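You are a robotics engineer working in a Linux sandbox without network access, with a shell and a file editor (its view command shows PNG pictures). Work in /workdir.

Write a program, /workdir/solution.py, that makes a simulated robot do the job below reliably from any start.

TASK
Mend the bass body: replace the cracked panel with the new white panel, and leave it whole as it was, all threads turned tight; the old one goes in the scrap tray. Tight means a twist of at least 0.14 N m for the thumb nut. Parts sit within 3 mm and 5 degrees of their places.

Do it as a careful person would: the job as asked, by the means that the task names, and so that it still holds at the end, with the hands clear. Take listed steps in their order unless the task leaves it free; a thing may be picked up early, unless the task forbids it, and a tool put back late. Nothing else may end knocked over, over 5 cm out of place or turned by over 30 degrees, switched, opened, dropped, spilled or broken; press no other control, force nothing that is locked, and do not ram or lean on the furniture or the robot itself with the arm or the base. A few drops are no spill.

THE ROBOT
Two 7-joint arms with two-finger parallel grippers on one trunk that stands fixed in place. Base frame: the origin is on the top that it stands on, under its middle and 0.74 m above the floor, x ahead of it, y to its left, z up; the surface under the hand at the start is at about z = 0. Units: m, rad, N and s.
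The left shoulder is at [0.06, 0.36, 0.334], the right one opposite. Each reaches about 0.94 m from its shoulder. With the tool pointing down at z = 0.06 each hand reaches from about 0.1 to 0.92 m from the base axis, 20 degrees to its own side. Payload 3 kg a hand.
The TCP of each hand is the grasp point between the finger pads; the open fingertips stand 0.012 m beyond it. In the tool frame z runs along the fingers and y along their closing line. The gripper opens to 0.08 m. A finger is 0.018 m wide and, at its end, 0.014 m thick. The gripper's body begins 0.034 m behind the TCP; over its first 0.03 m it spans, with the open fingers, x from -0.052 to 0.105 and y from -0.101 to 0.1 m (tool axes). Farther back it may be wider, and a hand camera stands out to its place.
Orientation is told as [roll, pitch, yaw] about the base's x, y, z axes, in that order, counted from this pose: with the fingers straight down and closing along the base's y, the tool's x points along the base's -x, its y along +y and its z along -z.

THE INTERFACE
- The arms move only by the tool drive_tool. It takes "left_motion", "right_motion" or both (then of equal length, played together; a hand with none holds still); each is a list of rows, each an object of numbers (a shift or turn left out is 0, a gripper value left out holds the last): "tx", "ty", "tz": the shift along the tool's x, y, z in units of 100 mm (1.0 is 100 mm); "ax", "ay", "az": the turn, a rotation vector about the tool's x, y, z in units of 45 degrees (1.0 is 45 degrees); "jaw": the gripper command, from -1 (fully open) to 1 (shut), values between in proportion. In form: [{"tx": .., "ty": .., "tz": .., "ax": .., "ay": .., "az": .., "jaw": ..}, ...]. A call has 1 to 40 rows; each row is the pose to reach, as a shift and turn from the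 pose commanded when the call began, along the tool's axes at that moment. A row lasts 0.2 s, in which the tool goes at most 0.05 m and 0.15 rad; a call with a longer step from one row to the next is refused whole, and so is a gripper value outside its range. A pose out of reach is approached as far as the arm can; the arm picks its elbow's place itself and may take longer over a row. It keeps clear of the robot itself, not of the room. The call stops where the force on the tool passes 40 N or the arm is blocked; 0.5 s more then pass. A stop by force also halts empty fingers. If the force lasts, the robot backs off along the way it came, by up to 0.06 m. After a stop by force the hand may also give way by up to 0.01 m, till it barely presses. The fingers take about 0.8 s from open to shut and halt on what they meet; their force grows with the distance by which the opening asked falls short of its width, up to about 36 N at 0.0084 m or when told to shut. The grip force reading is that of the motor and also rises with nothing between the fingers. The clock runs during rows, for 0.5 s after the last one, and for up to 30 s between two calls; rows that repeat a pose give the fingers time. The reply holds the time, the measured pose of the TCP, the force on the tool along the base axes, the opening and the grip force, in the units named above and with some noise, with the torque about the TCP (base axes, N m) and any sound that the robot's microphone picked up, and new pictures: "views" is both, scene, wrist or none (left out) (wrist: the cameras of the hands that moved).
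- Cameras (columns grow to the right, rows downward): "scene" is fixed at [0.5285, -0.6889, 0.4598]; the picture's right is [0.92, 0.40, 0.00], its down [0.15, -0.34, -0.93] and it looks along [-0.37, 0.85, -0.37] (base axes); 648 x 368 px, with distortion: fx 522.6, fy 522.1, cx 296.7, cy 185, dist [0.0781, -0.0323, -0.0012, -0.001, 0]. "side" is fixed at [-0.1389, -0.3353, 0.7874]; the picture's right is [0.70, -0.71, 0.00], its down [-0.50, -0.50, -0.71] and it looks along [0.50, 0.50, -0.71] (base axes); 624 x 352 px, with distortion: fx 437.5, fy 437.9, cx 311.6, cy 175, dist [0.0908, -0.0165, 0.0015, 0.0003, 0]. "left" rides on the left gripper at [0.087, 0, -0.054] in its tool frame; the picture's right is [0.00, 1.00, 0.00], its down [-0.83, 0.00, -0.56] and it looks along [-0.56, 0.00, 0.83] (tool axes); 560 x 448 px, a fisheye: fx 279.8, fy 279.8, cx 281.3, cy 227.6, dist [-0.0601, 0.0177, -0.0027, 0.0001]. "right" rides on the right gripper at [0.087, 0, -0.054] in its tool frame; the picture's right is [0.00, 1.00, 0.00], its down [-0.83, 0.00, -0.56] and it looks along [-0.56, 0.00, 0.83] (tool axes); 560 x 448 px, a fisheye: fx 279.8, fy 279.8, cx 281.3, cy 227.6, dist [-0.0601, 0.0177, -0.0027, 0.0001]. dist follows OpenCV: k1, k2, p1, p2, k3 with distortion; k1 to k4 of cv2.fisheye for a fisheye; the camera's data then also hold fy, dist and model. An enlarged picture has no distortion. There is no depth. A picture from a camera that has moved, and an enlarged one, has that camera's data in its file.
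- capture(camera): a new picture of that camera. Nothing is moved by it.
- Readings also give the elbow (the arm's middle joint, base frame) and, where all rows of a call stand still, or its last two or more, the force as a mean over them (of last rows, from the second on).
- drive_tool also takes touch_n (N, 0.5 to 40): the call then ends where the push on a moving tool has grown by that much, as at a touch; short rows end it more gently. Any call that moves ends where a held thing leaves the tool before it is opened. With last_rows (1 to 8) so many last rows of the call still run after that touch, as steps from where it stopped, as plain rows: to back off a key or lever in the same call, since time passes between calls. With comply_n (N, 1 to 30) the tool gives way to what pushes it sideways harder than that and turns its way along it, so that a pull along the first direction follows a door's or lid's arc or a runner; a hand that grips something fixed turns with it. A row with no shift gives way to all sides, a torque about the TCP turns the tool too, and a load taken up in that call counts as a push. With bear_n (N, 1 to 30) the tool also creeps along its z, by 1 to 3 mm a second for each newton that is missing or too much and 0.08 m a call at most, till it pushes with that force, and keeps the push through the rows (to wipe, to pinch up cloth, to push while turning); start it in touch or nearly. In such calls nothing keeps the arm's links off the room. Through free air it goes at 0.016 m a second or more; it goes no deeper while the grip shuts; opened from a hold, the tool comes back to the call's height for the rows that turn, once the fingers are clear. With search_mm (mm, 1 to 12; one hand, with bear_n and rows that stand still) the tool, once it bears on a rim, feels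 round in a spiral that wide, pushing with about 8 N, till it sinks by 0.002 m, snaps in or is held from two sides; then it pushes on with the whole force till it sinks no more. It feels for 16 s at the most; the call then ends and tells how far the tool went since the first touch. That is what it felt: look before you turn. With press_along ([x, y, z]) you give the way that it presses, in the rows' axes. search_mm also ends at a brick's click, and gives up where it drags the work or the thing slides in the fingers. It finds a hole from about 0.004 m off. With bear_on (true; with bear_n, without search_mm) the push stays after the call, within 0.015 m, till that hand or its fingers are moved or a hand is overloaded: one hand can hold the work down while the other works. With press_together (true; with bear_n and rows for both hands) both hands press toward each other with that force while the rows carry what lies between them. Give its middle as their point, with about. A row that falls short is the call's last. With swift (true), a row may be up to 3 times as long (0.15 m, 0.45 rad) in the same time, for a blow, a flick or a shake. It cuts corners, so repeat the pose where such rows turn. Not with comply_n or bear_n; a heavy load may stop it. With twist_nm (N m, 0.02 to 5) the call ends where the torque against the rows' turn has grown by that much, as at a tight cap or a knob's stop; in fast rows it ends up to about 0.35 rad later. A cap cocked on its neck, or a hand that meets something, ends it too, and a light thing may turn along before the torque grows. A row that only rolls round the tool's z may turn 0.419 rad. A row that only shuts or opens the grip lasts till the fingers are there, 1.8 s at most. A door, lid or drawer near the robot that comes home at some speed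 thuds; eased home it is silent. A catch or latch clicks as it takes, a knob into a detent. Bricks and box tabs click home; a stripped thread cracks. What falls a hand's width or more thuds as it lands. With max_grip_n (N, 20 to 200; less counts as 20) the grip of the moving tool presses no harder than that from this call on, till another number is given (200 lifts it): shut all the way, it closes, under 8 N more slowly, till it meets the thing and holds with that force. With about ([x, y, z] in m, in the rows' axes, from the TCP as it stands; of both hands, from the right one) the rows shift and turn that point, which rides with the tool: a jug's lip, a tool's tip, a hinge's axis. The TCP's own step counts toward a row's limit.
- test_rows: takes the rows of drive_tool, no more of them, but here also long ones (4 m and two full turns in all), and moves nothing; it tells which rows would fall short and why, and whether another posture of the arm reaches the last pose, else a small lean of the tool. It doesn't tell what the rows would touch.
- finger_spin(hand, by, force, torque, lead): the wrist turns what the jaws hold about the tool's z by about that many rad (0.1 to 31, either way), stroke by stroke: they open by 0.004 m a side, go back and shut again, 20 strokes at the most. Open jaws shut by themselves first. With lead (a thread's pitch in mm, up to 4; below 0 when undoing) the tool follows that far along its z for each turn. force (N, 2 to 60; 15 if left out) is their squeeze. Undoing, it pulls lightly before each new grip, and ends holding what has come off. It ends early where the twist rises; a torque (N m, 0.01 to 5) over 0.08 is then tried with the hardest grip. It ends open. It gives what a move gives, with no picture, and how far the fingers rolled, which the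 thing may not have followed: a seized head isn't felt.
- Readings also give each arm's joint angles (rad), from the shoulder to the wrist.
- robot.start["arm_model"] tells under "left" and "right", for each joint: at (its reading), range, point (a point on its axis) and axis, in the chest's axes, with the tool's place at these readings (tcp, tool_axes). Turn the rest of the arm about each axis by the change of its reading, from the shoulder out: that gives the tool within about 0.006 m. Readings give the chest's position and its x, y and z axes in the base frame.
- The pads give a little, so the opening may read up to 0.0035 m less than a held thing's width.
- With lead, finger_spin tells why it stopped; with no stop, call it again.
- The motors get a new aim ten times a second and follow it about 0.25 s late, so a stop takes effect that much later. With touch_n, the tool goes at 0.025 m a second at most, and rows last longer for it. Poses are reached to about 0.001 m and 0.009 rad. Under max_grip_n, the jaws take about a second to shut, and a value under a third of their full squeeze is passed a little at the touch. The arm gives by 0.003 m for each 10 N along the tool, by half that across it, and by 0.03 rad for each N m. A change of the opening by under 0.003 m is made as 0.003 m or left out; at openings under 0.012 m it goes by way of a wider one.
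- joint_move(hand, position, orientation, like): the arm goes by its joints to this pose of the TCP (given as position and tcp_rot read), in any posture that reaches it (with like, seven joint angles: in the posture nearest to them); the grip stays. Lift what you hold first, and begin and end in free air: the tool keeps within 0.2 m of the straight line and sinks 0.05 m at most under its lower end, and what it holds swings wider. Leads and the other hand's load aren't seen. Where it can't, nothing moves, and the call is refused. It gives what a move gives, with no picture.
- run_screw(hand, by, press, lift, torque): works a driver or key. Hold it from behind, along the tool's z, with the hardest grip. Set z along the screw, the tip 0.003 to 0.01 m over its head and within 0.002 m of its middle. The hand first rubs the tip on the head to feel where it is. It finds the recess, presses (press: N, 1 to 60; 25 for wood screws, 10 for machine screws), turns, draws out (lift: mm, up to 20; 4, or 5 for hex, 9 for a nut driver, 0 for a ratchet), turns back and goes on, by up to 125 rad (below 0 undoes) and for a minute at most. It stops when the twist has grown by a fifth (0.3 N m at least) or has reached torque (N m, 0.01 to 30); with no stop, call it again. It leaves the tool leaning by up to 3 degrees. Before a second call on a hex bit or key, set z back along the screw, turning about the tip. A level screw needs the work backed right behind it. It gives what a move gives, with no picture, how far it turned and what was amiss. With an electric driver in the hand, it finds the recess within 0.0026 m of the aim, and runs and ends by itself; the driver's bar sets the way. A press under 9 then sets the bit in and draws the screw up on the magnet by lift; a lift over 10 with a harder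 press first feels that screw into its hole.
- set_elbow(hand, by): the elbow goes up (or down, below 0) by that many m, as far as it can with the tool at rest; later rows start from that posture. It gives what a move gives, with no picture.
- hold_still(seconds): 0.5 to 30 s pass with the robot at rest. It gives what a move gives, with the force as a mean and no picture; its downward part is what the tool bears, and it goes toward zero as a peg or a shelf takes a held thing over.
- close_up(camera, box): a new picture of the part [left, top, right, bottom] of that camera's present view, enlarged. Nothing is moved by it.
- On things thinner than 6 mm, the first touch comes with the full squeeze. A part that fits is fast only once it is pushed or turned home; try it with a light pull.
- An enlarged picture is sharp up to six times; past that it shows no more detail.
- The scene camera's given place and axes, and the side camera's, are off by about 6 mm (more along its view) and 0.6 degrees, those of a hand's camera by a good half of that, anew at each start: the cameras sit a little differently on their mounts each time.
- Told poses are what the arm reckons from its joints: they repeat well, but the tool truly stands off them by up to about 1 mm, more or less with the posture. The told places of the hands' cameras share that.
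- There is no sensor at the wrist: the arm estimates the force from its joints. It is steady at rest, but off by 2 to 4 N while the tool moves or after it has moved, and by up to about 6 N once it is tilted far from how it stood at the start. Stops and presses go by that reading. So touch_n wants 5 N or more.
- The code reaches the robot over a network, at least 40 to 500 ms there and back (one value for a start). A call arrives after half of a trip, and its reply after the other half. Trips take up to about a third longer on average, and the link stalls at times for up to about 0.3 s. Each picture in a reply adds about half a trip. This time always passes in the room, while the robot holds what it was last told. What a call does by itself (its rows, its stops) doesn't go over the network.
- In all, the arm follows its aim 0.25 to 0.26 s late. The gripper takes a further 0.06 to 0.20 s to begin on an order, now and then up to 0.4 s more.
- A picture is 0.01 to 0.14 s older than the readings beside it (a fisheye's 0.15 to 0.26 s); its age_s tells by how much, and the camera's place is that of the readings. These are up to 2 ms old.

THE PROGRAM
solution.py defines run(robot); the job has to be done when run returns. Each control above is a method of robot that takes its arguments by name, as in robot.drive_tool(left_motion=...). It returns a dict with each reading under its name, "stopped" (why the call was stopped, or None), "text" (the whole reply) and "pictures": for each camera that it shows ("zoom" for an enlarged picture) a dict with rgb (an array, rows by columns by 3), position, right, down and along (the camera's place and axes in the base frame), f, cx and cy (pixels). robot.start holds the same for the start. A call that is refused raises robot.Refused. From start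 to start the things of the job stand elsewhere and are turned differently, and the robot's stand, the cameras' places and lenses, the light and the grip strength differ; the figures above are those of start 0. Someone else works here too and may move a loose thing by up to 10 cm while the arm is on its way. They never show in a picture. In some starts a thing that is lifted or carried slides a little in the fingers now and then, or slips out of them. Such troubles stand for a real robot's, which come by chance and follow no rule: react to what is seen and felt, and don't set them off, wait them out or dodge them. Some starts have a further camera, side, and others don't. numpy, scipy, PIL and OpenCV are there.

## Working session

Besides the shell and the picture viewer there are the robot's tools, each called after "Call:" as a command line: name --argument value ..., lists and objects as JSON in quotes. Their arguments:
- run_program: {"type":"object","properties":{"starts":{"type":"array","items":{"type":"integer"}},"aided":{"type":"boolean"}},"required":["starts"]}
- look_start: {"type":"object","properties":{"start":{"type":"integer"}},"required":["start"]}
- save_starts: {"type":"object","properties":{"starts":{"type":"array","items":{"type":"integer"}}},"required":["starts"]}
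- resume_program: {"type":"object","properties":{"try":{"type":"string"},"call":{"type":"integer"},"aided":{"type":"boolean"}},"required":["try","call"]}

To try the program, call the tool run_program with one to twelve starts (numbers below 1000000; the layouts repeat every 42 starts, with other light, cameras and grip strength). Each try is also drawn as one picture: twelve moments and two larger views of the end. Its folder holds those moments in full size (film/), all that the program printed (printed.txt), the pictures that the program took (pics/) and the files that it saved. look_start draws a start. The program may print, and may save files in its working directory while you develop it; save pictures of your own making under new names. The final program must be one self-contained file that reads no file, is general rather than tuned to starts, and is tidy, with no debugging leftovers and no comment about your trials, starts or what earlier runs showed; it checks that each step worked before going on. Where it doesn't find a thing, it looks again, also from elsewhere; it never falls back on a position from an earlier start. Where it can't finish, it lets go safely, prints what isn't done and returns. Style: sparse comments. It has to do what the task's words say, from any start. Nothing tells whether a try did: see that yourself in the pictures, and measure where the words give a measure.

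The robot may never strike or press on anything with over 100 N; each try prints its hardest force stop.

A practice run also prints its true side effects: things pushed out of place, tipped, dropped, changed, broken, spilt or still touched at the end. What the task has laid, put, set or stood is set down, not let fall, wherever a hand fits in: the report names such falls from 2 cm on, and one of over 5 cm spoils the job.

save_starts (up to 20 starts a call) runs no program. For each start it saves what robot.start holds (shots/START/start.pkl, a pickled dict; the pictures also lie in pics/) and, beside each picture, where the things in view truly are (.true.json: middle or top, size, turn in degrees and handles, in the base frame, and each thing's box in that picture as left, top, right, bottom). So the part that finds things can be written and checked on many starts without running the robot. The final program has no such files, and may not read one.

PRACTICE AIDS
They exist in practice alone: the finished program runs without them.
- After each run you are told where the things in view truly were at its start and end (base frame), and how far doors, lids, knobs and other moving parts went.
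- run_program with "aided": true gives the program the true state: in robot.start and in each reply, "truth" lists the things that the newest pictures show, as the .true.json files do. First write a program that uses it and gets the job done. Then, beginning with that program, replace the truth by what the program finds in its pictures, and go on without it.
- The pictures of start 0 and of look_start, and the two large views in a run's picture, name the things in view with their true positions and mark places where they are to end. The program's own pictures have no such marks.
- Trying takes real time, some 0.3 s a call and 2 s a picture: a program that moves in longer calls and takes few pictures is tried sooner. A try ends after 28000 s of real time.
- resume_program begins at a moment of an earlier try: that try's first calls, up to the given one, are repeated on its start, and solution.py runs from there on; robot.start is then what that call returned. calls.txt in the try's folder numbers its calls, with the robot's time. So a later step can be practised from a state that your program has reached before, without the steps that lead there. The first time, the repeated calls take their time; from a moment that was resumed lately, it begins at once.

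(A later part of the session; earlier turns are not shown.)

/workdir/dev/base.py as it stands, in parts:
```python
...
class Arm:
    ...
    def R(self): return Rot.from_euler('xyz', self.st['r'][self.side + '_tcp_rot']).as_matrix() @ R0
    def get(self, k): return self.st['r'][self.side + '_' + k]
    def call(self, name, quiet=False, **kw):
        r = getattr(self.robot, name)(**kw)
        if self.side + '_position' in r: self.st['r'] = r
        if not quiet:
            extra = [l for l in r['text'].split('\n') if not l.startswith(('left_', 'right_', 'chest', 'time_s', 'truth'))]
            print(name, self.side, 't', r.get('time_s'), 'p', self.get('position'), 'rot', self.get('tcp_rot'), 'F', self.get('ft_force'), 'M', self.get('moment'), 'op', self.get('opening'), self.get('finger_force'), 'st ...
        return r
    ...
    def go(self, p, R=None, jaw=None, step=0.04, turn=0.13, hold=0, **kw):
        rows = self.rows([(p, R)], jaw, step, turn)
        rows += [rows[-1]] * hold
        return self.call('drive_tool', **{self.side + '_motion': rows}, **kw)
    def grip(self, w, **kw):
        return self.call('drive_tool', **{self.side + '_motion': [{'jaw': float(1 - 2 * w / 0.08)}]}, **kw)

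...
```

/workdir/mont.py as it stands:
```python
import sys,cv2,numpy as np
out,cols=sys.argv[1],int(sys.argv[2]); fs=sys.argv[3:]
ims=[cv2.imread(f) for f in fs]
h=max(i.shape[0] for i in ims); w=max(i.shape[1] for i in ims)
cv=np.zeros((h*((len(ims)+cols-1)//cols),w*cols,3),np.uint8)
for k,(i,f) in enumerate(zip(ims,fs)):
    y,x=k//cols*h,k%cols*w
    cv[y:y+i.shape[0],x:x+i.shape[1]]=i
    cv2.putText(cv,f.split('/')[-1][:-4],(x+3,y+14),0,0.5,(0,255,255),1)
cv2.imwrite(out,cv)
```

View /workdir/v/m.png

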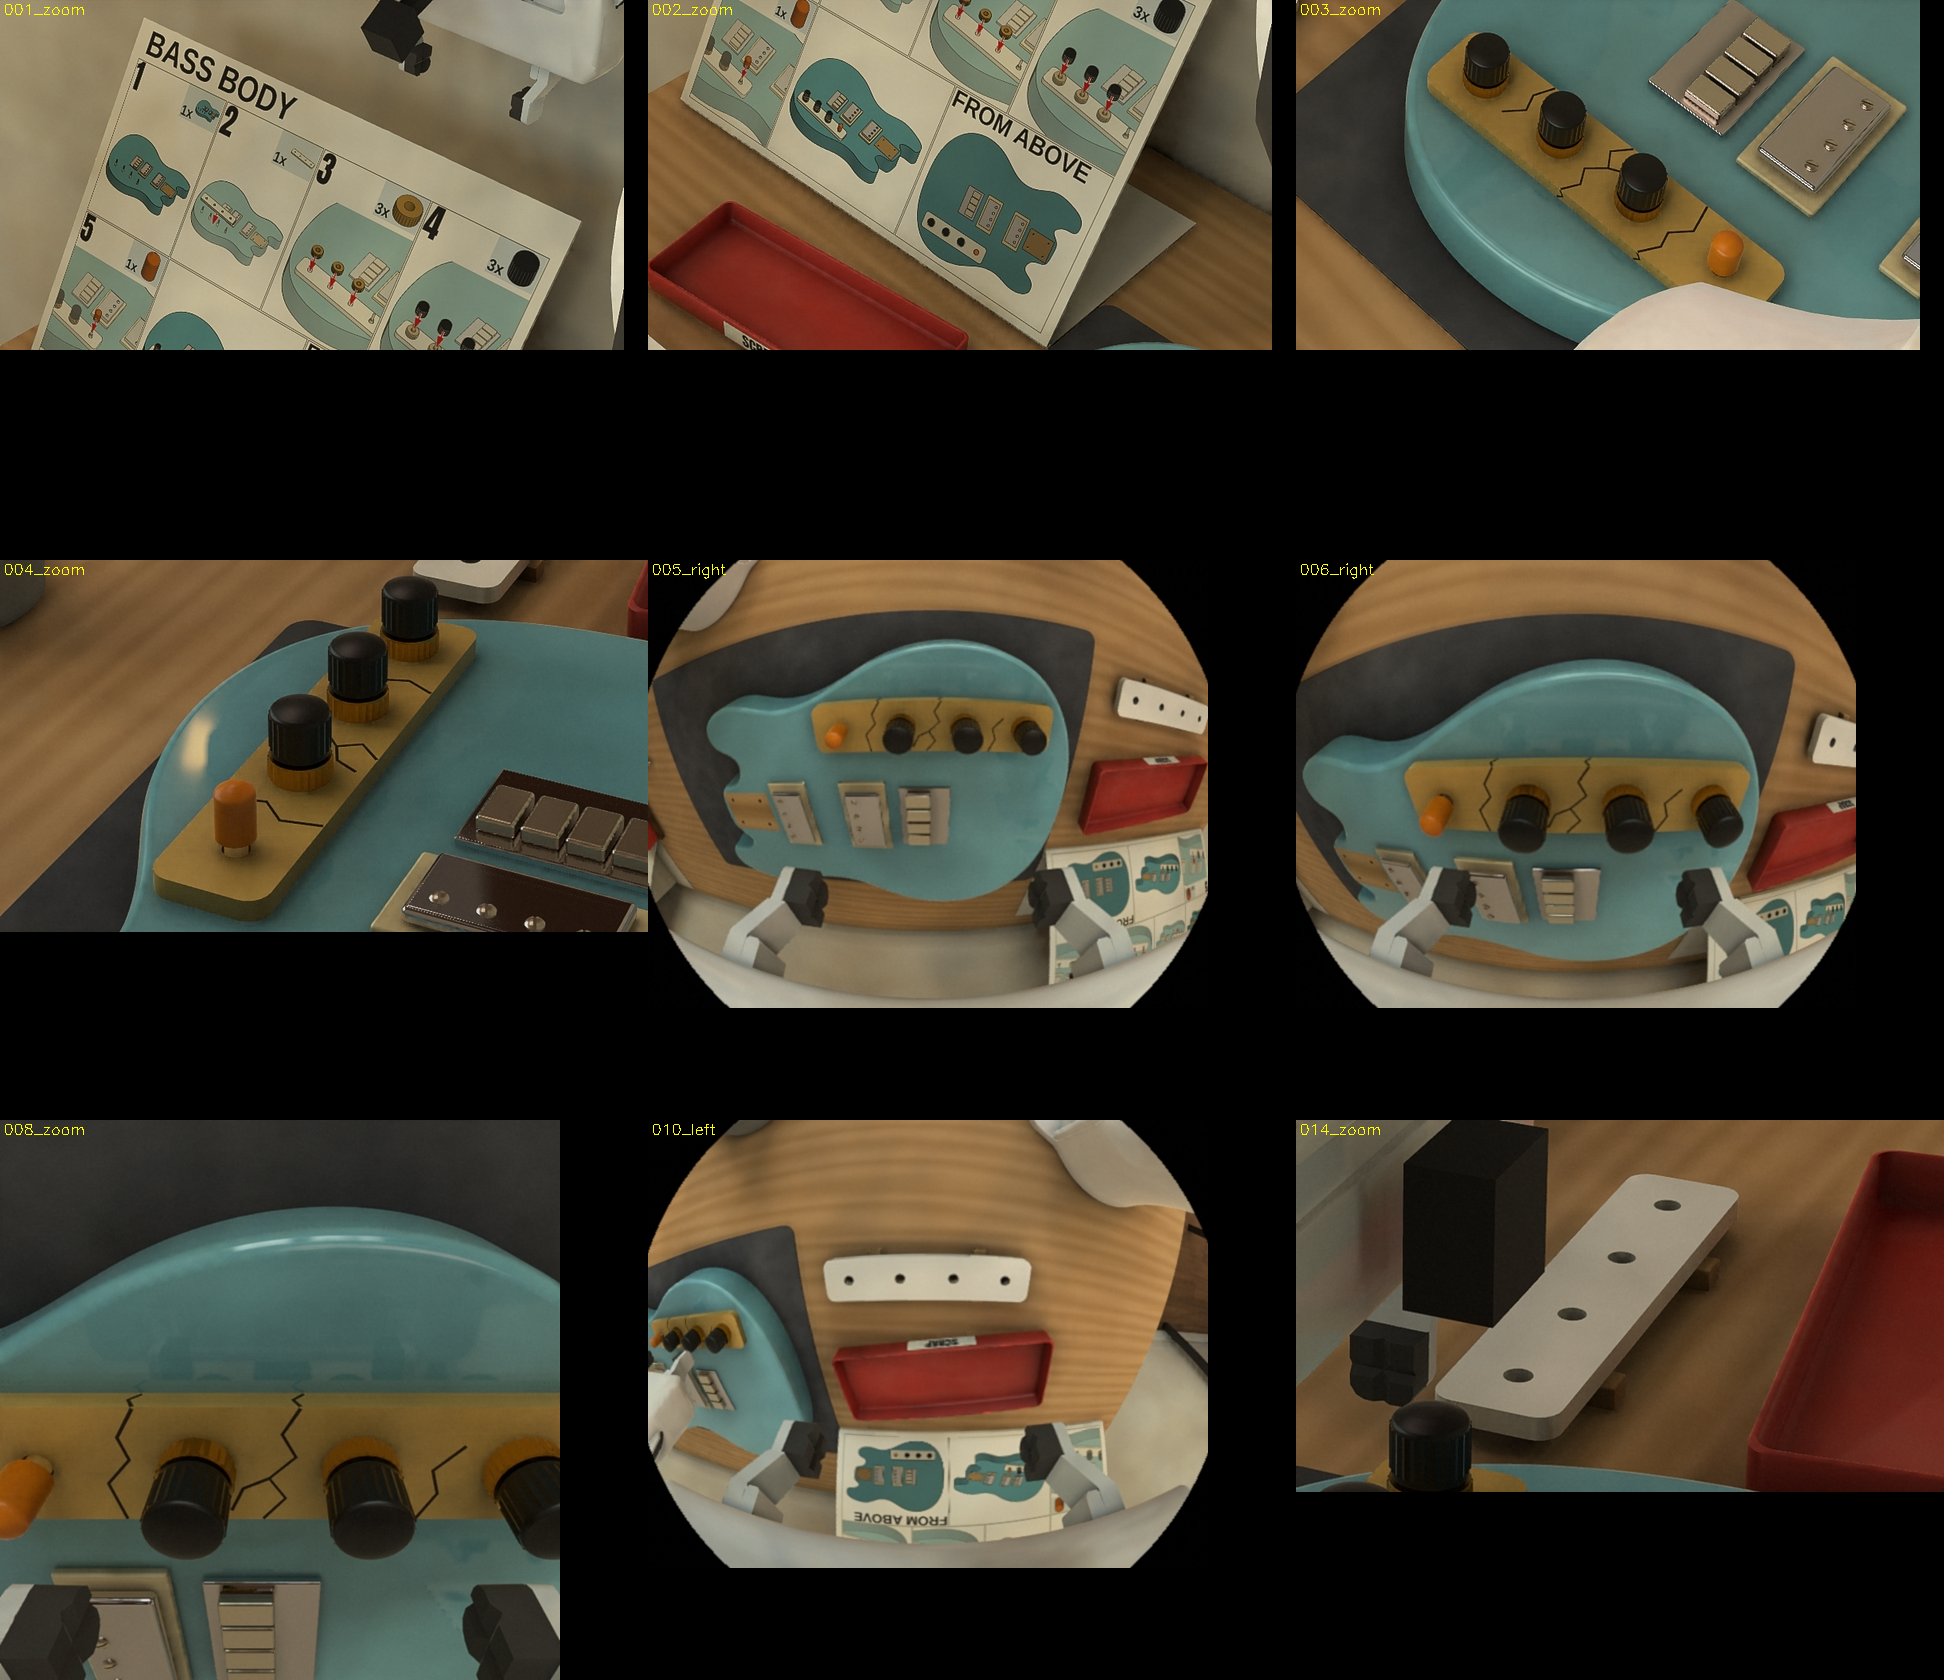

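```bash
cd /workdir; cat > dev/kin.py <<'E'
import numpy as np, pickle
from scipy.spatial.transform import Rotation as Rot
from scipy.optimize import least_squares
R0=np.diag([-1.,1,-1])
def rot(yaw=0,pitch=0,roll=0): return Rot.from_euler('xyz',[roll,pitch,yaw]).as_matrix()@R0
S=pickle.load(open('/workdir/shots/0/start.pkl','rb'))
def fk(side,q,pts=False):
    m=S['arm_model'][side]; R=np.eye(3); t=np.array([0,0,0.334]); P=[]
    for i in range(7):
        a=np.array(m['axis'][i]); a/=np.linalg.norm(a); p=np.array(m['point'][i])
        P.append(R@p+t)
        Ri=Rot.from_rotvec(a*(q[i]-m['at'][i])).as_matrix()
        t=t+R@(p-Ri@p); R=R@Ri
    out=R@np.array(m['tcp'])+t, R@np.array(m['tool_axes']).T
    return (out+(P,)) if pts else out
def ik(side,p,R,q0=None,w=0.002):
    m=S['arm_model'][side]; q0=np.array(m['at'] if q0 is None else q0); lo,hi=np.array(m['range']).T
    def f(q):
        a,b=fk(side,q); return np.r_[a-p,0.3*Rot.from_matrix(R.T@b).as_rotvec(),w*(q-q0)]
    r=least_squares(f,np.clip(q0,lo+1e-3,hi-1e-3),bounds=(lo,hi))
    return r.x,np.linalg.norm(r.fun[:6])
if __name__=='__main__':
    np.set_printoptions(precision=2,suppress=True,linewidth=200)
    for p in [(0.254,-0.163,0.057),(0.204,-0.113,0.057),(0.204,-0.113,0.09),(0.204,-0.113,0.15),(0.254,-0.163,0.10),(0.254,-0.163,0.15),(0.254,-0.163,0.2),(0.254,-0.139,0.1),(0.173,0.175,0.02),(0.173,0.225,0.02),(0.4,0.333,0.02),(0.45,0.4,0.02)]:
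        d=np.arctan2(p[1]+0.36,p[0]-0.06)
        q,e=ik('right',np.array(p),rot(np.pi/2),[d,0,0,2.5,0,0.8,d-np.pi/2]); print('R',p,q,round(e*1000,1),fk('right',q,True)[2][3])
    for p in [(0.304,-0.235,0.06),(0.204,-0.185,0.06),(0.254,0.059,0.06),(0.204,0.009,0.06),(0.524,-0.24,0.06),(0.524,-0.24,0.2)]:
        d=-np.arctan2(p[1]-0.36,p[0]-0.06)
        q,e=ik('left',np.array(p),rot(-np.pi/2),[d,0,0,2.5,0,0.8,d-np.pi/2]); print('L',p,q,round(e*1000,1),fk('left',q,True)[2][3])
E
python3 dev/kin.py
cat > dev/tri.py <<'E'
import numpy as np, cv2, json
def ray(c,u,v):
    K=np.array([[c['f'],0,c['cx']],[0,c.get('fy',c['f']),c['cy']],[0,0,1.]]); p=np.array([[[u,v]]],float)
    if c.get('model')=='fisheye': x=cv2.fisheye.undistortPoints(p,K,np.array(c['dist']))[0,0]
    else: x=cv2.undistortPoints(p,K,np.array(c.get('dist',[0,0,0,0.]),float))[0,0]
    d=np.array(c['right'])*x[0]+np.array(c['down'])*x[1]+np.array(c['along']); return np.array(c['position']),d/np.linalg.norm(d)
def tri(rs):
    A=sum(np.eye(3)-np.outer(d,d) for o,d in rs); b=sum((np.eye(3)-np.outer(d,d))@o for o,d in rs); return np.linalg.solve(A,b)
def onz(r,z): return r[0]+r[1]*(z-r[0][2])/r[1][2]
E
python3 - <<'E'
import sys,json; sys.path.insert(0,'/workdir/dev')
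from tri import *
c=json.load(open('/workdir/shots/0/pics/000_scene.json'))
print('pole base',onz(ray(c,180,243),0), onz(ray(c,208,242),0),onz(ray(c,152,243),0))
o,d=ray(c,122,5); print('pole top',o+d*(0-o[1])/d[1]); o,d=ray(c,168,185); print('pole low',o+d*(0-o[1])/d[1]); o,d=ray(c,218,195); print('bracket',o+d*(0-o[1])/d[1])
print('wall',onz(ray(c,600,215),0),onz(ray(c,640,340),0))
E
```

```text
R (0.254, -0.163, 0.057) [ 0.18  0.07  0.41  3.04 -0.64  0.05 -0.34] 0.5 [ 0.15 -0.31  0.64]
R (0.204, -0.113, 0.057) [ 0.77  0.06  0.18  3.04 -0.29  0.04 -0.33] 0.3 [ 0.12 -0.28  0.64]
R (0.204, -0.113, 0.09) [ 0.25 -0.18  1.    3.04  0.64  0.25 -0.95] 0.3 [ 0.03 -0.3   0.65]
R (0.204, -0.113, 0.15) [ 0.45 -0.54  0.82  3.04  0.7   0.62 -0.99] 0.3 [-0.07 -0.36  0.63]
R (0.254, -0.163, 0.1) [-0.07 -0.34  1.17  3.04  0.93  0.4  -1.39] 0.3 [-0.01 -0.28  0.64]
R (0.254, -0.163, 0.15) [ 0.05 -0.7   1.04  3.04  0.94  0.76 -1.39] 0.4 [-0.12 -0.3   0.6 ]
R (0.254, -0.163, 0.2) [ 0.29 -0.78  0.66  3.04  0.6   0.87 -1.19] 0.4 [-0.12 -0.36  0.6 ]
R (0.254, -0.139, 0.1) [ 0.36 -0.18  0.62  3.04  0.4   0.27 -0.98] 0.4 [ 0.05 -0.31  0.66]
R (0.173, 0.175, 0.02) [ 1.36  0.58 -0.    2.19 -0.    0.37 -0.21] 0.0 [ 0.11 -0.12  0.55]
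R (0.173, 0.225, 0.02) [ 1.38  0.67 -0.    2.01 -0.    0.47 -0.19] 0.0 [ 0.11 -0.1   0.53]
R (0.4, 0.333, 0.02) [ 1.11  1.17 -0.    1.02  0.    0.95 -0.46] 0.1 [ 0.2  -0.07  0.38]
R (0.45, 0.4, 0.02) [ 1.1   1.47 -0.    0.47  0.    1.13 -0.48] 45.9 [ 0.21 -0.07  0.28]
L (0.304, -0.235, 0.06) [ 1.18  0.68  0.    1.84  0.    0.63 -0.39] 0.0 [0.16 0.12 0.53]
L (0.204, -0.185, 0.06) [ 1.31  0.51  0.    2.16  0.    0.48 -0.26] 0.0 [0.12 0.14 0.57]
L (0.254, 0.059, 0.06) [ 1.    0.15  0.    2.83  0.    0.15 -0.57] 0.0 [0.13 0.25 0.63]
L (0.204, 0.009, 0.06) [ 1.18  0.19  0.    2.77  0.    0.19 -0.39] 0.0 [0.11 0.23 0.63]
L (0.524, -0.24, 0.06) [ 0.91  1.02  0.    1.19  0.    0.93 -0.66] 0.1 [0.25 0.11 0.43]
L (0.524, -0.24, 0.2) [ 0.91  0.82 -0.    1.18  0.    1.14 -0.66] 0.1 [0.24 0.13 0.49]
pole base [-0.01013851  0.01006461  0.        ] [ 3.48603964e-02  3.35582739e-02 -5.55111512e-17] [-0.05707327 -0.00996657  0.        ]
pole top [-0.06720229  0.          0.41083078]
pole low [-0.0163437   0.          0.11781143]
bracket [ 8.42195949e-02 -1.11022302e-16  1.15922321e-01]
wall [0.7004444 0.4531312 0.       ] [0.71364339 0.03238048 0.        ]
```

```bash
cd /workdir; cat > dev/ex2.py <<'E'
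def truth(r, names=None):
    for t in r.get('truth', []):
        if 'centre' in t and (names is None or t['name'] in names): print('    T', t['name'], t['centre'], t['size'], t['yaw'], t['tilt'])

def run(robot):
    st = {'r': robot.start}
    L, R = Arm(robot, 'left', st), Arm(robot, 'right', st)
    print(type(robot.start['truth']), str(robot.start['truth'])[:300])
    R.go([0.42, -0.55, 0.33], rot(-0.3))
    Y = rot(-math.pi / 2)
    L.go([0.40, 0.10, 0.33], rot(-0.8))
    L.go([0.254, -0.185, 0.14], Y, jaw=0.036)
    L.go([0.254, -0.185, 0.0705], Y, jaw=0.036, step=0.02, hold=2, views='wrist')
    L.grip(0.0)
    r = robot.close_up(camera='left', box=[200, 270, 360, 420])
    for i in range(10):
        rows = [{'tz': -0.015}] * 3
        L.call('drive_tool', left_motion=rows)
    r = L.go([0.254, -0.185, 0.11], Y, step=0.02, views='wrist'); truth(r, ['switch tip', 'bass body'])
    r = robot.close_up(camera='left', box=[200, 200, 360, 420])
    r = robot.close_up(camera='scene', box=[230, 235, 330, 330])
    L.go([0.44, -0.17, 0.11], Y)
    L.go([0.44, -0.17, 0.065], Y, step=0.02)
    L.go([0.44, -0.17, 0.05], Y, step=0.002, touch_n=5, hold=2)
    L.grip(0.036)
    r = L.go([0.44, -0.17, 0.11], Y, step=0.02, views='wrist'); truth(r, ['switch tip', 'bass body'])
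    # knob
    L.go([0.254, -0.137, 0.11], Y, jaw=0.04)
    L.go([0.254, -0.137, 0.0755], Y, step=0.02, hold=2, views='wrist')
    L.grip(0.0)
    r = robot.close_up(camera='left', box=[200, 270, 360, 420])
    for i in range(12):
        rows = [{'tz': -0.015}] * 3
        L.call('drive_tool', left_motion=rows)
    r = L.go([0.254, -0.137, 0.115], Y, step=0.02, views='wrist'); truth(r, ['dome knob', 'bass body'])
    r = robot.close_up(camera='left', box=[200, 200, 360, 420])
    r = robot.close_up(camera='scene', box=[230, 235, 330, 330])
    L.go([0.44, -0.125, 0.115], Y)
    L.go([0.44, -0.125, 0.065], Y, step=0.02)
    L.go([0.44, -0.125, 0.05], Y, step=0.002, touch_n=5, hold=2)
    L.grip(0.04)
    r = L.go([0.44, -0.125, 0.11], Y, step=0.02, views='wrist'); truth(r, ['dome knob', 'bass body'])
    # nut
    L.go([0.254, -0.137, 0.11], Y, jaw=0.032)
    L.go([0.254, -0.137, 0.066], Y, step=0.02, hold=2, views='wrist')
    r = robot.close_up(camera='left', box=[200, 270, 360, 420])
    r = robot.close_up(camera='scene', box=[230, 235, 330, 330])
    r = L.call('finger_spin', hand='left', by=-3.0, force=40, lead=-1.0)
    r = robot.capture(camera='left'); truth(r, ['thumb nut', 'bass body'])
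    r = robot.close_up(camera='scene', box=[230, 235, 330, 330])
E
cat dev/base.py dev/ex2.py > solution.py
```

```text
(no output)
```

Call:
run_program --starts '[0]' --aided true

```text
start 0: the program ran to its end; ended at 96 s after 55 calls; force stops 0; side effects: none; picture: runs/006_start0/film.png
truly, at the start (base frame, m): white panel middle [0.223, 0.175, 0.012], turned -90.0 degrees; thumb nut middle [0.254, -0.041, 0.056], turned -90.0 degrees; dome knob middle [0.254, -0.041, 0.071], turned -90.0 degrees; thumb nut middle [0.254, -0.089, 0.056], turned -90.0 degrees; dome knob middle [0.254, -0.089, 0.071], turned -90.0 degrees; thumb nut middle [0.254, -0.137, 0.056], turned -90.0 degrees; dome knob middle [0.254, -0.137, 0.071], turned -90.0 degrees; switch tip middle [0.254, -0.185, 0.067], turned -90.0 degrees; cracked panel middle [0.254, -0.113, 0.048], turned -90.0 degrees; scrap tray top [0.344, 0.195, 0.004], turned -84.0 degrees; leaflet middle [0.546, 0.256, 0.133], turned -90.0 degrees; bass body middle [0.349, -0.19, 0.038], turned -90.0 degrees; scrap tray middle [0.344, 0.195, 0.013], turned -84.0 degrees
truly, at the end (base frame, m): white panel middle [0.223, 0.175, 0.012], turned -90.0 degrees; thumb nut middle [0.254, -0.041, 0.056], turned -90.0 degrees; dome knob middle [0.254, -0.041, 0.071], turned -90.0 degrees; thumb nut middle [0.254, -0.089, 0.056], turned -90.0 degrees; dome knob middle [0.254, -0.089, 0.071], turned -90.0 degrees; thumb nut middle [0.254, -0.137, 0.057], turned 82.0 degrees; dome knob middle [0.438, -0.124, 0.053], turned -90.0 degrees; switch tip middle [0.44, -0.17, 0.054], turned -90.0 degrees; cracked panel middle [0.254, -0.113, 0.048], turned -90.0 degrees; scrap tray top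 [0.344, 0.195, 0.004], turned -84.0 degrees; bass body middle [0.349, -0.19, 0.038], turned -90.0 degrees; scrap tray middle [0.344, 0.195, 0.013], turned -84.0 degrees; patch plug middle [0.291, -0.621, 0.007], turned 132.0 degrees; patch plug middle [0.249, -0.621, 0.007], turned 8.0 degrees; power plug middle [0.207, -0.628, 0.006], turned 8.0 degrees; patch lead middle [0.27, -0.738, 0.003]
, -0.1246, 0.1155] rot [-0.003, -0.007, -1.566] F [-2.1, -0.2, -0.5] M [0.0, -0.15, 0.02] op 0.0195 36.1 stop None ["left joints allow a turn about the tool's z of: [3.491, -3.316]"]
drive_tool left t 64.0 p [0.4401, -0.1254, 0.0653] rot [0.006, 0.0, -1.575] F [-0.2, 0.7, 0.0] M [-0.06, -0.07, -0.02] op 0.0195 35.9 stop None ["left joints allow a turn about the tool's z of: [3.665, -3.316]"]
drive_tool left t 65.5 p [0.4404, -0.1253, 0.0628] rot [0.004, 0.0, -1.575] F [-0.5, 0.6, 0.4] M [-0.04, -0.12, -0.04] op 0.0195 35.6 stop stopped in row 3 (left hand): the force on the tool changed by as much as was asked; the commanded pose now lies on the row's line, as far along as the tool got ["left joints allow a turn about the tool's z of: [3.665, -3.316]", "stopped in row 3 (left hand): the force on the tool changed by as much as was asked; the commanded pose now lies on the row's line, as far along as the tool got"]
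drive_tool left t 67.0 p [0.4397, -0.1247, 0.063] rot [0.004, 0.0, -1.575] F [0.0, 0.4, 0.0] M [0.0, -0.04, 0.0] op 0.0403 0.2 stop None ["left joints allow a turn about the tool's z of: [3.665, -3.316]"]
drive_tool left t 68.5 p [0.4404, -0.1259, 0.1105] rot [0.004, 0.0, -1.575] F [-0.4, 0.6, 0.2] M [-0.03, -0.05, -0.05] op 0.0403 0.1 stop None ["left joints allow a turn about the tool's z of: [3.491, -3.316]"]
    T dome knob [0.254, -0.041, 0.071] [0.021, 0.021, 0.018] -90.0 0
    T dome knob [0.254, -0.089, 0.071] [0.021, 0.021, 0.018] -90.0 0
    T dome knob [0.438, -0.124, 0.053] [0.021, 0.021, 0.018] -90.0 0
    T bass body [0.349, -0.19, 0.038] [0.42, 0.318, 0.072] -90.0 0
drive_tool left t 70.5 p [0.2535, -0.1371, 0.1107] rot [-0.001, 0.002, -1.562] F [-0.2, 0.8, -0.6] M [0.01, -0.1, 0.04] op 0.0325 0.0 stop None ["left joints allow a turn about the tool's z of: [4.014, -2.967]"]
drive_tool left t 72.3 p [0.2544, -0.1374, 0.0654] rot [-0.004, -0.003, -1.572] F [0.1, 0.1, 0.8] M [0.02, -0.04, 0.06] op 0.0325 0.1 stop None ["left joints allow a turn about the tool's z of: [4.014, -2.967]"]
finger_spin left t 94.8 p [0.2542, -0.1377, 0.0656] rot [-0.007, 0.003, -0.665] F [-1.0, 0.2, -0.4] M [0.02, -0.16, 0.13] op 0.033 0.1 stop None ['fingers rolled: -3.002', 'strokes: 3']
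    T thumb nut [0.254, -0.041, 0.056] [0.022, 0.021, 0.008] -90.0 0
    T thumb nut [0.254, -0.089, 0.056] [0.022, 0.021, 0.008] -90.0 0
    T thumb nut [0.254, -0.137, 0.057] [0.022, 0.021, 0.008] 82.0 0
    T bass body [0.349, -0.19, 0.038] [0.42, 0.318, 0.072] -90.0 0
```

```bash
cd /workdir; sed -e 's/\["left joints allow[^]]*\]"//; s/drive_tool//' runs/006_start0/printed.txt | cut -c1-170 | head -62; ls runs/006_start0/pics | grep png | tr '\n' ' '
```

```text
<class 'list'> [{'name': 'white panel', 'centre': [0.223, 0.175, 0.012], 'size': [0.192, 0.042, 0.008], 'yaw': -90.0, 'tilt': 0, 'foot_top_z': [0.008, 0.016]}, {'name': '
 right t 2.7 p [0.4196, -0.5504, 0.3301] rot [0.003, 0.0, -0.295] F [0.7, 1.2, -0.2] M [-0.02, 0.26, 0.11] op 0.0801 0.2 stop None ["right joints allow a turn about the t
 left t 4.9 p [0.3997, 0.1008, 0.3295] rot [0.003, 0.002, -0.801] F [0.0, 1.2, 0.2] M [-0.09, -0.04, -0.11] op 0.0801 0.1 stop None ]
 left t 7.7 p [0.2536, -0.1866, 0.1412] rot [0.003, 0.0, -1.567] F [-0.4, -0.3, 1.2] M [0.15, -0.14, -0.03] op 0.0364 0.1 stop None ]
 left t 9.7 p [0.2547, -0.1851, 0.0708] rot [-0.003, -0.003, -1.573] F [-1.5, -0.3, -0.3] M [0.08, -0.11, 0.07] op 0.0364 0.0 stop None ]
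 left t 11.3 p [0.2541, -0.1851, 0.0712] rot [-0.004, -0.004, -1.574] F [-4.7, -0.6, 0.5] M [0.12, -0.15, 0.07] op 0.013 36.1 stop None ]
 left t 13.1 p [0.2541, -0.1851, 0.0712] rot [-0.004, -0.004, -1.573] F [-2.4, -1.1, -2.9] M [0.08, -0.17, 0.07] op 0.013 35.6 stop None ]
 left t 14.6 p [0.254, -0.1852, 0.0721] rot [-0.004, -0.004, -1.573] F [-1.8, -1.2, -6.0] M [0.06, -0.18, 0.01] op 0.013 36.0 stop None ]
 left t 16.1 p [0.2542, -0.185, 0.0735] rot [-0.003, -0.003, -1.574] F [-1.8, -1.0, -5.7] M [0.08, -0.18, 0.01] op 0.013 35.6 stop None ]
 left t 17.5 p [0.254, -0.1853, 0.0744] rot [-0.003, -0.003, -1.574] F [-2.1, -1.2, -5.9] M [0.13, -0.23, 0.0] op 0.013 36.1 stop None ]
 left t 18.9 p [0.254, -0.1856, 0.0789] rot [-0.003, -0.005, -1.574] F [-1.1, -0.7, 0.9] M [-0.01, -0.04, -0.04] op 0.013 36.5 stop None ]
 left t 20.3 p [0.2541, -0.1856, 0.0791] rot [-0.005, -0.005, -1.574] F [-2.4, -2.7, -2.1] M [-0.03, -0.03, -0.04] op 0.0127 35.1 stop None ]
 left t 21.7 p [0.2542, -0.1854, 0.08] rot [-0.005, -0.003, -1.574] F [-2.4, -3.0, -2.4] M [-0.01, -0.07, -0.05] op 0.0127 36.3 stop None ]
 left t 23.2 p [0.2542, -0.1855, 0.083] rot [-0.005, -0.005, -1.574] F [-2.6, -1.7, 0.0] M [0.03, -0.01, -0.03] op 0.0127 36.2 stop None , 'heard: pop']
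 left t 24.6 p [0.2544, -0.1851, 0.084] rot [-0.003, -0.003, -1.574] F [-0.5, 0.2, -0.9] M [0.05, -0.06, -0.01] op 0.0127 36.0 stop None ]
 left t 26.0 p [0.2542, -0.185, 0.0853] rot [-0.003, -0.003, -1.573] F [-0.2, 0.1, -0.5] M [0.03, 0.0, -0.01] op 0.0127 35.8 stop None ]
 left t 27.2 p [0.2543, -0.1853, 0.1105] rot [-0.004, -0.004, -1.574] F [-0.2, -0.4, 0.4] M [0.04, 0.0, -0.07] op 0.0127 36.2 stop None ]
    T switch tip [0.254, -0.185, 0.105] [0.014, 0.014, 0.02] -90.0 1
    T bass body [0.349, -0.19, 0.038] [0.42, 0.318, 0.072] -90.0 0
 left t 30.0 p [0.4402, -0.1688, 0.1098] rot [0.002, 0.002, -1.567] F [-2.0, 0.0, -0.5] M [-0.03, -0.25, -0.01] op 0.0127 35.9 stop None ]
 left t 31.4 p [0.4393, -0.1702, 0.0657] rot [0.003, 0.004, -1.574] F [-0.1, 0.5, 0.8] M [-0.01, -0.01, -0.05] op 0.0127 35.8 stop None ]
 left t 33.4 p [0.4407, -0.1713, 0.0597] rot [0.001, 0.004, -1.574] F [-0.1, 0.6, 0.6] M [-0.03, -0.02, -0.11] op 0.0127 36.3 stop stopped in row 6 (left hand): the force
 left t 34.8 p [0.4402, -0.1704, 0.0595] rot [0.001, 0.004, -1.574] F [-0.2, 0.6, 0.7] M [-0.04, -0.01, -0.07] op 0.0359 0.1 stop None ]
 left t 36.2 p [0.4398, -0.1696, 0.1096] rot [-0.003, -0.007, -1.566] F [-0.1, 0.4, -1.2] M [-0.06, -0.11, 0.01] op 0.0359 0.1 stop None ]
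    T switch tip [0.44, -0.17, 0.054] [0.014, 0.014, 0.02] -90.0 0
    T bass body [0.349, -0.19, 0.038] [0.42, 0.318, 0.072] -90.0 0
 left t 38.2 p [0.2545, -0.1366, 0.1104] rot [0.002, 0.0, -1.571] F [0.7, 0.5, -0.1] M [0.02, 0.05, 0.02] op 0.0398 0.0 stop None ]
 left t 39.9 p [0.2537, -0.1372, 0.0754] rot [0.0, 0.004, -1.573] F [-0.6, -0.4, 0.1] M [0.08, -0.16, 0.05] op 0.0398 0.0 stop None ]
 left t 41.2 p [0.2539, -0.1372, 0.0755] rot [0.0, 0.004, -1.573] F [0.4, -0.4, 0.3] M [0.08, -0.17, 0.02] op 0.0198 35.8 stop None ]
 left t 43.1 p [0.2539, -0.1372, 0.0755] rot [0.0, 0.004, -1.573] F [-0.2, -1.2, -2.9] M [0.1, -0.19, 0.03] op 0.0198 35.8 stop None ]
 left t 44.5 p [0.2539, -0.1372, 0.0784] rot [0.0, 0.004, -1.573] F [0.1, -0.1, 0.5] M [-0.02, -0.01, 0.01] op 0.0198 35.8 stop None , 'heard: pop']
 left t 46.1 p [0.2538, -0.1369, 0.0797] rot [0.0, 0.004, -1.573] F [-0.1, 0.3, 0.3] M [-0.04, 0.0, -0.02] op 0.0198 35.7 stop None ]
 left t 47.5 p [0.2538, -0.1372, 0.0812] rot [0.0, 0.004, -1.573] F [0.2, 0.4, 0.0] M [-0.07, 0.02, -0.03] op 0.0198 35.8 stop None ]
 left t 48.8 p [0.2539, -0.137, 0.0832] rot [0.0, 0.004, -1.573] F [0.2, -0.1, 0.7] M [-0.07, -0.06, -0.08] op 0.0198 36.0 stop None ]
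 left t 50.2 p [0.2538, -0.1372, 0.0844] rot [0.0, 0.004, -1.573] F [0.3, -0.3, 1.1] M [-0.04, -0.08, -0.07] op 0.0198 36.1 stop None ]
 left t 51.6 p [0.2539, -0.1369, 0.0857] rot [0.0, 0.004, -1.573] F [0.1, -0.2, 1.3] M [-0.03, -0.08, -0.09] op 0.0198 36.3 stop None ]
 left t 53.0 p [0.2537, -0.1369, 0.0874] rot [0.0, 0.004, -1.573] F [0.4, -0.3, 0.7] M [0.0, -0.05, -0.12] op 0.0198 35.8 stop None ]
 left t 54.4 p [0.2536, -0.1369, 0.0887] rot [0.0, 0.004, -1.573] F [0.0, -0.3, 0.3] M [0.0, -0.07, -0.06] op 0.0198 35.8 stop None ]
 left t 55.8 p [0.2535, -0.137, 0.0906] rot [0.0, 0.004, -1.573] F [0.8, -0.1, 0.3] M [-0.06, 0.06, -0.02] op 0.0198 36.4 stop None ]
 left t 57.2 p [0.2535, -0.1371, 0.0915] rot [0.0, 0.004, -1.573] F [0.5, -0.7, 0.6] M [0.0, 0.09, 0.0] op 0.0198 36.1 stop None ]
 left t 58.6 p [0.2534, -0.1369, 0.0935] rot [0.0, 0.004, -1.573] F [1.0, -1.0, 0.3] M [0.03, 0.11, -0.05] op 0.0198 36.2 stop None ]
 left t 59.8 p [0.2543, -0.1373, 0.1145] rot [-0.002, 0.004, -1.571] F [0.6, -0.6, -0.3] M [0.09, -0.02, -0.08] op 0.0198 36.2 stop None ]
    T dome knob [0.254, -0.041, 0.071] [0.021, 0.021, 0.018] -90.0 0
    T dome knob [0.254, -0.089, 0.071] [0.021, 0.021, 0.018] -90.0 0
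    T dome knob [0.255, -0.137, 0.11] [0.021, 0.021, 0.018] -90.0 0
    T bass body [0.349, -0.19, 0.038] [0.42, 0.318, 0.072] -90.0 0
 left t 62.6 p [0.4401, -0.1246, 0.1155] rot [-0.003, -0.007, -1.566] F [-2.1, -0.2, -0.5] M [0.0, -0.15, 0.02] op 0.0195 36.1 stop None ]
 left t 64.0 p [0.4401, -0.1254, 0.0653] rot [0.006, 0.0, -1.575] F [-0.2, 0.7, 0.0] M [-0.06, -0.07, -0.02] op 0.0195 35.9 stop None ]
 left t 65.5 p [0.4404, -0.1253, 0.0628] rot [0.004, 0.0, -1.575] F [-0.5, 0.6, 0.4] M [-0.04, -0.12, -0.04] op 0.0195 35.6 stop stopped in row 3 (left hand): the force o
 left t 67.0 p [0.4397, -0.1247, 0.063] rot [0.004, 0.0, -1.575] F [0.0, 0.4, 0.0] M [0.0, -0.04, 0.0] op 0.0403 0.2 stop None ]
 left t 68.5 p [0.4404, -0.1259, 0.1105] rot [0.004, 0.0, -1.575] F [-0.4, 0.6, 0.2] M [-0.03, -0.05, -0.05] op 0.0403 0.1 stop None ]
    T dome knob [0.254, -0.041, 0.071] [0.021, 0.021, 0.018] -90.0 0
    T dome knob [0.254, -0.089, 0.071] [0.021, 0.021, 0.018] -90.0 0
    T dome knob [0.438, -0.124, 0.053] [0.021, 0.021, 0.018] -90.0 0
    T bass body [0.349, -0.19, 0.038] [0.42, 0.318, 0.072] -90.0 0
 left t 70.5 p [0.2535, -0.1371, 0.1107] rot [-0.001, 0.002, -1.562] F [-0.2, 0.8, -0.6] M [0.01, -0.1, 0.04] op 0.0325 0.0 stop None ]
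 left t 72.3 p [0.2544, -0.1374, 0.0654] rot [-0.004, -0.003, -1.572] F [0.1, 0.1, 0.8] M [0.02, -0.04, 0.06] op 0.0325 0.1 stop None ]
finger_spin left t 94.8 p [0.2542, -0.1377, 0.0656] rot [-0.007, 0.003, -0.665] F [-1.0, 0.2, -0.4] M [0.02, -0.16, 0.13] op 0.033 0.1 stop None ['fingers rolled: -3.002'
    T thumb nut [0.254, -0.041, 0.056] [0.022, 0.021, 0.008] -90.0 0
    T thumb nut [0.254, -0.089, 0.056] [0.022, 0.021, 0.008] -90.0 0
    T thumb nut [0.254, -0.137, 0.057] [0.022, 0.021, 0.008] 82.0 0
    T bass body [0.349, -0.19, 0.038] [0.42, 0.318, 0.072] -90.0 0
000_left.png 000_right.png 000_scene.png 000_side.png 005_left.png 007_zoom.png 021_left.png 022_zoom.png 023_zoom.png 029_left.png 032_left.png 034_zoom.png 051_left.png 052_zoom.png 053_zoom.png 059_left.png 062_left.png 063_zoom.png 064_zoom.png 067_left.png 068_zoom.png 
```

```bash
cd /workdir; P=runs/006_start0/pics; python3 mont.py v/m.png 4 $P/005_left.png $P/007_zoom.png $P/022_zoom.png $P/023_zoom.png $P/029_left.png $P/034_zoom.png $P/052_zoom.png $P/053_zoom.png $P/062_left.png $P/063_zoom.png $P/064_zoom.png $P/067_left.png
```

```text
(no output)
```

View /workdir/v/m.png

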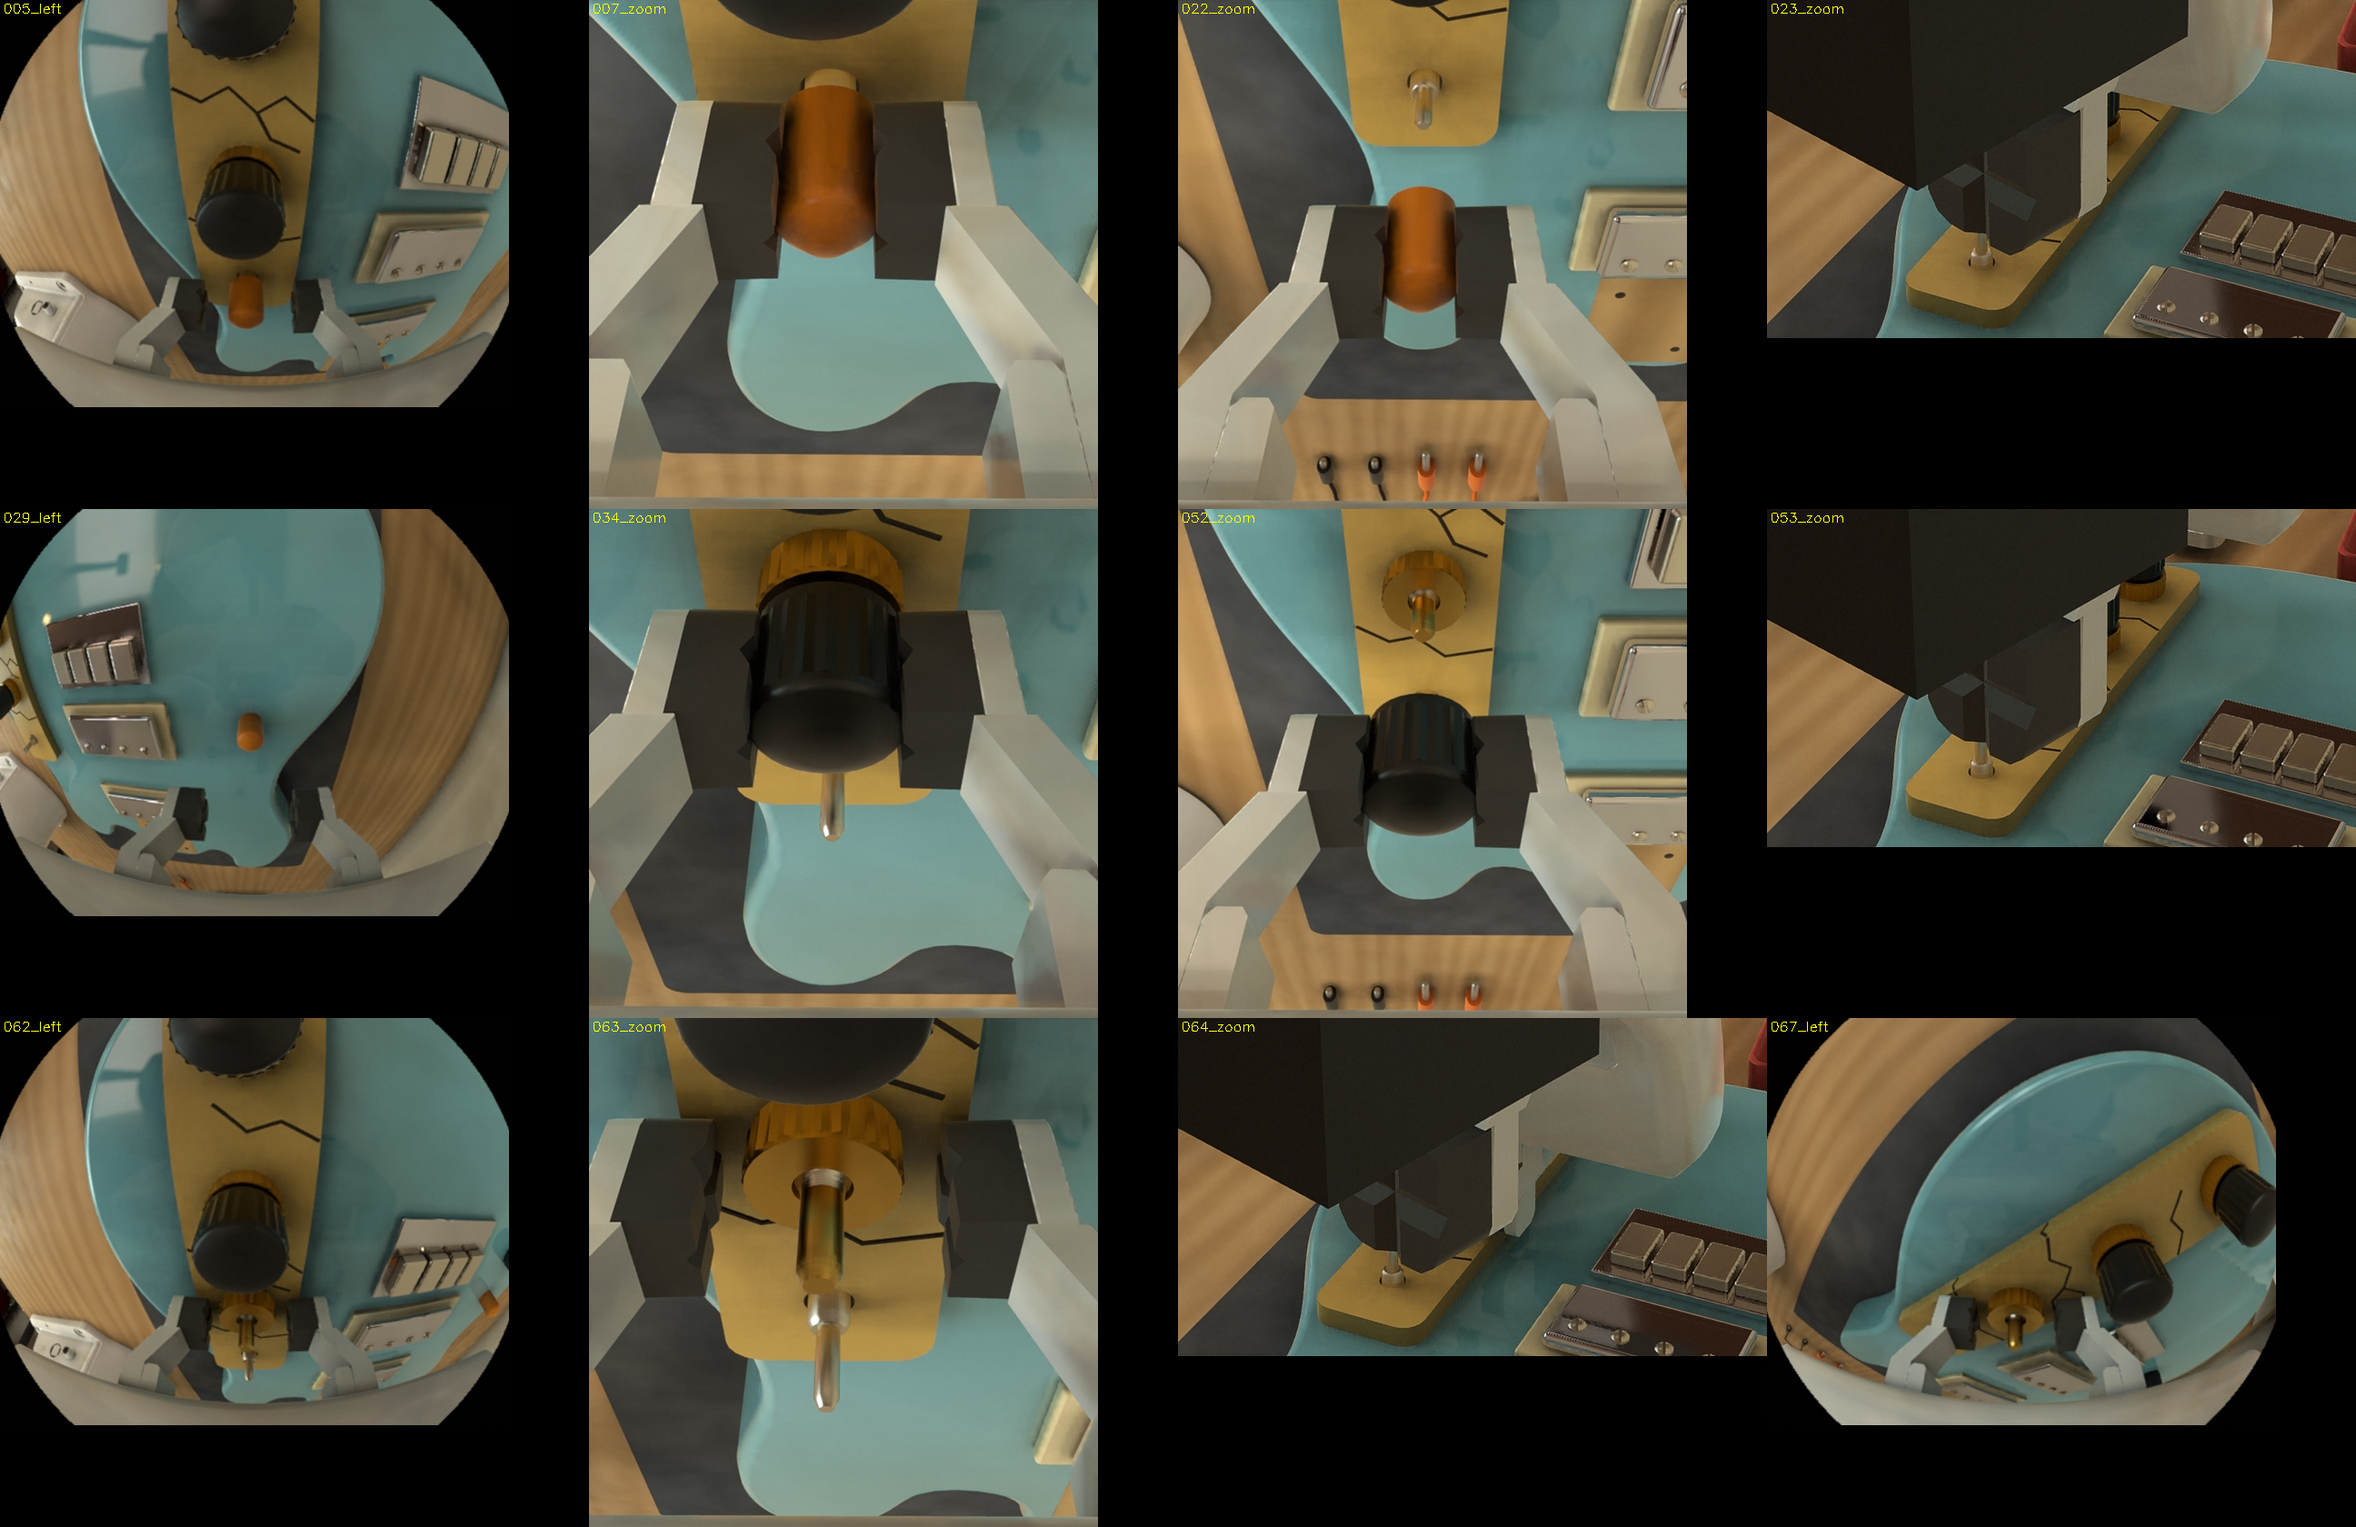

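```bash
cd /workdir; sed -i "s/if not l.startswith(('left_', 'right_', 'chest', 'time_s', 'truth'))\]/if not l.startswith(('left_', 'right_', 'chest', 'time_s', 'truth', 'stopped in')) and 'joints allow' not in l]/; s/'stop', r.get('stopped'), extra/'stop', str(r.get('stopped'))[:90], extra/" dev/base.py
cat >> dev/base.py <<'E'

def truth(r, names=None):
    for t in r.get('truth', []):
        if 'centre' in t and (names is None or t['name'] in names): print('    T', t['name'], t['centre'], t['yaw'], t['tilt'])
E
cat > dev/ex3.py <<'E'
def run(robot):
    st = {'r': robot.start}
    L, R = Arm(robot, 'left', st), Arm(robot, 'right', st)
    L.call('hold_still', seconds=0.5)
    for i in range(6):
        r = L.call('finger_spin', hand='left', by=-6.28, force=40, lead=-1.0)
        op = L.get('opening')
        r = robot.capture(camera='left'); truth(r, ['thumb nut', 'bass body'])
        if op < 0.025: break
    r = robot.close_up(camera='left', box=[200, 270, 360, 420])
    p = L.p
    r = L.go([p[0], p[1], 0.11], None, step=0.01, views='wrist'); truth(r, ['thumb nut', 'bass body'])
    r = L.go([0.254, -0.137, 0.105], rot(-math.pi / 2), views='wrist')
    r = robot.close_up(camera='left', box=[200, 200, 360, 420])
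    r = robot.close_up(camera='left', box=[235, 190, 328, 283])
E
cat dev/base.py dev/ex3.py > solution.py
```

```text
(no output)
```

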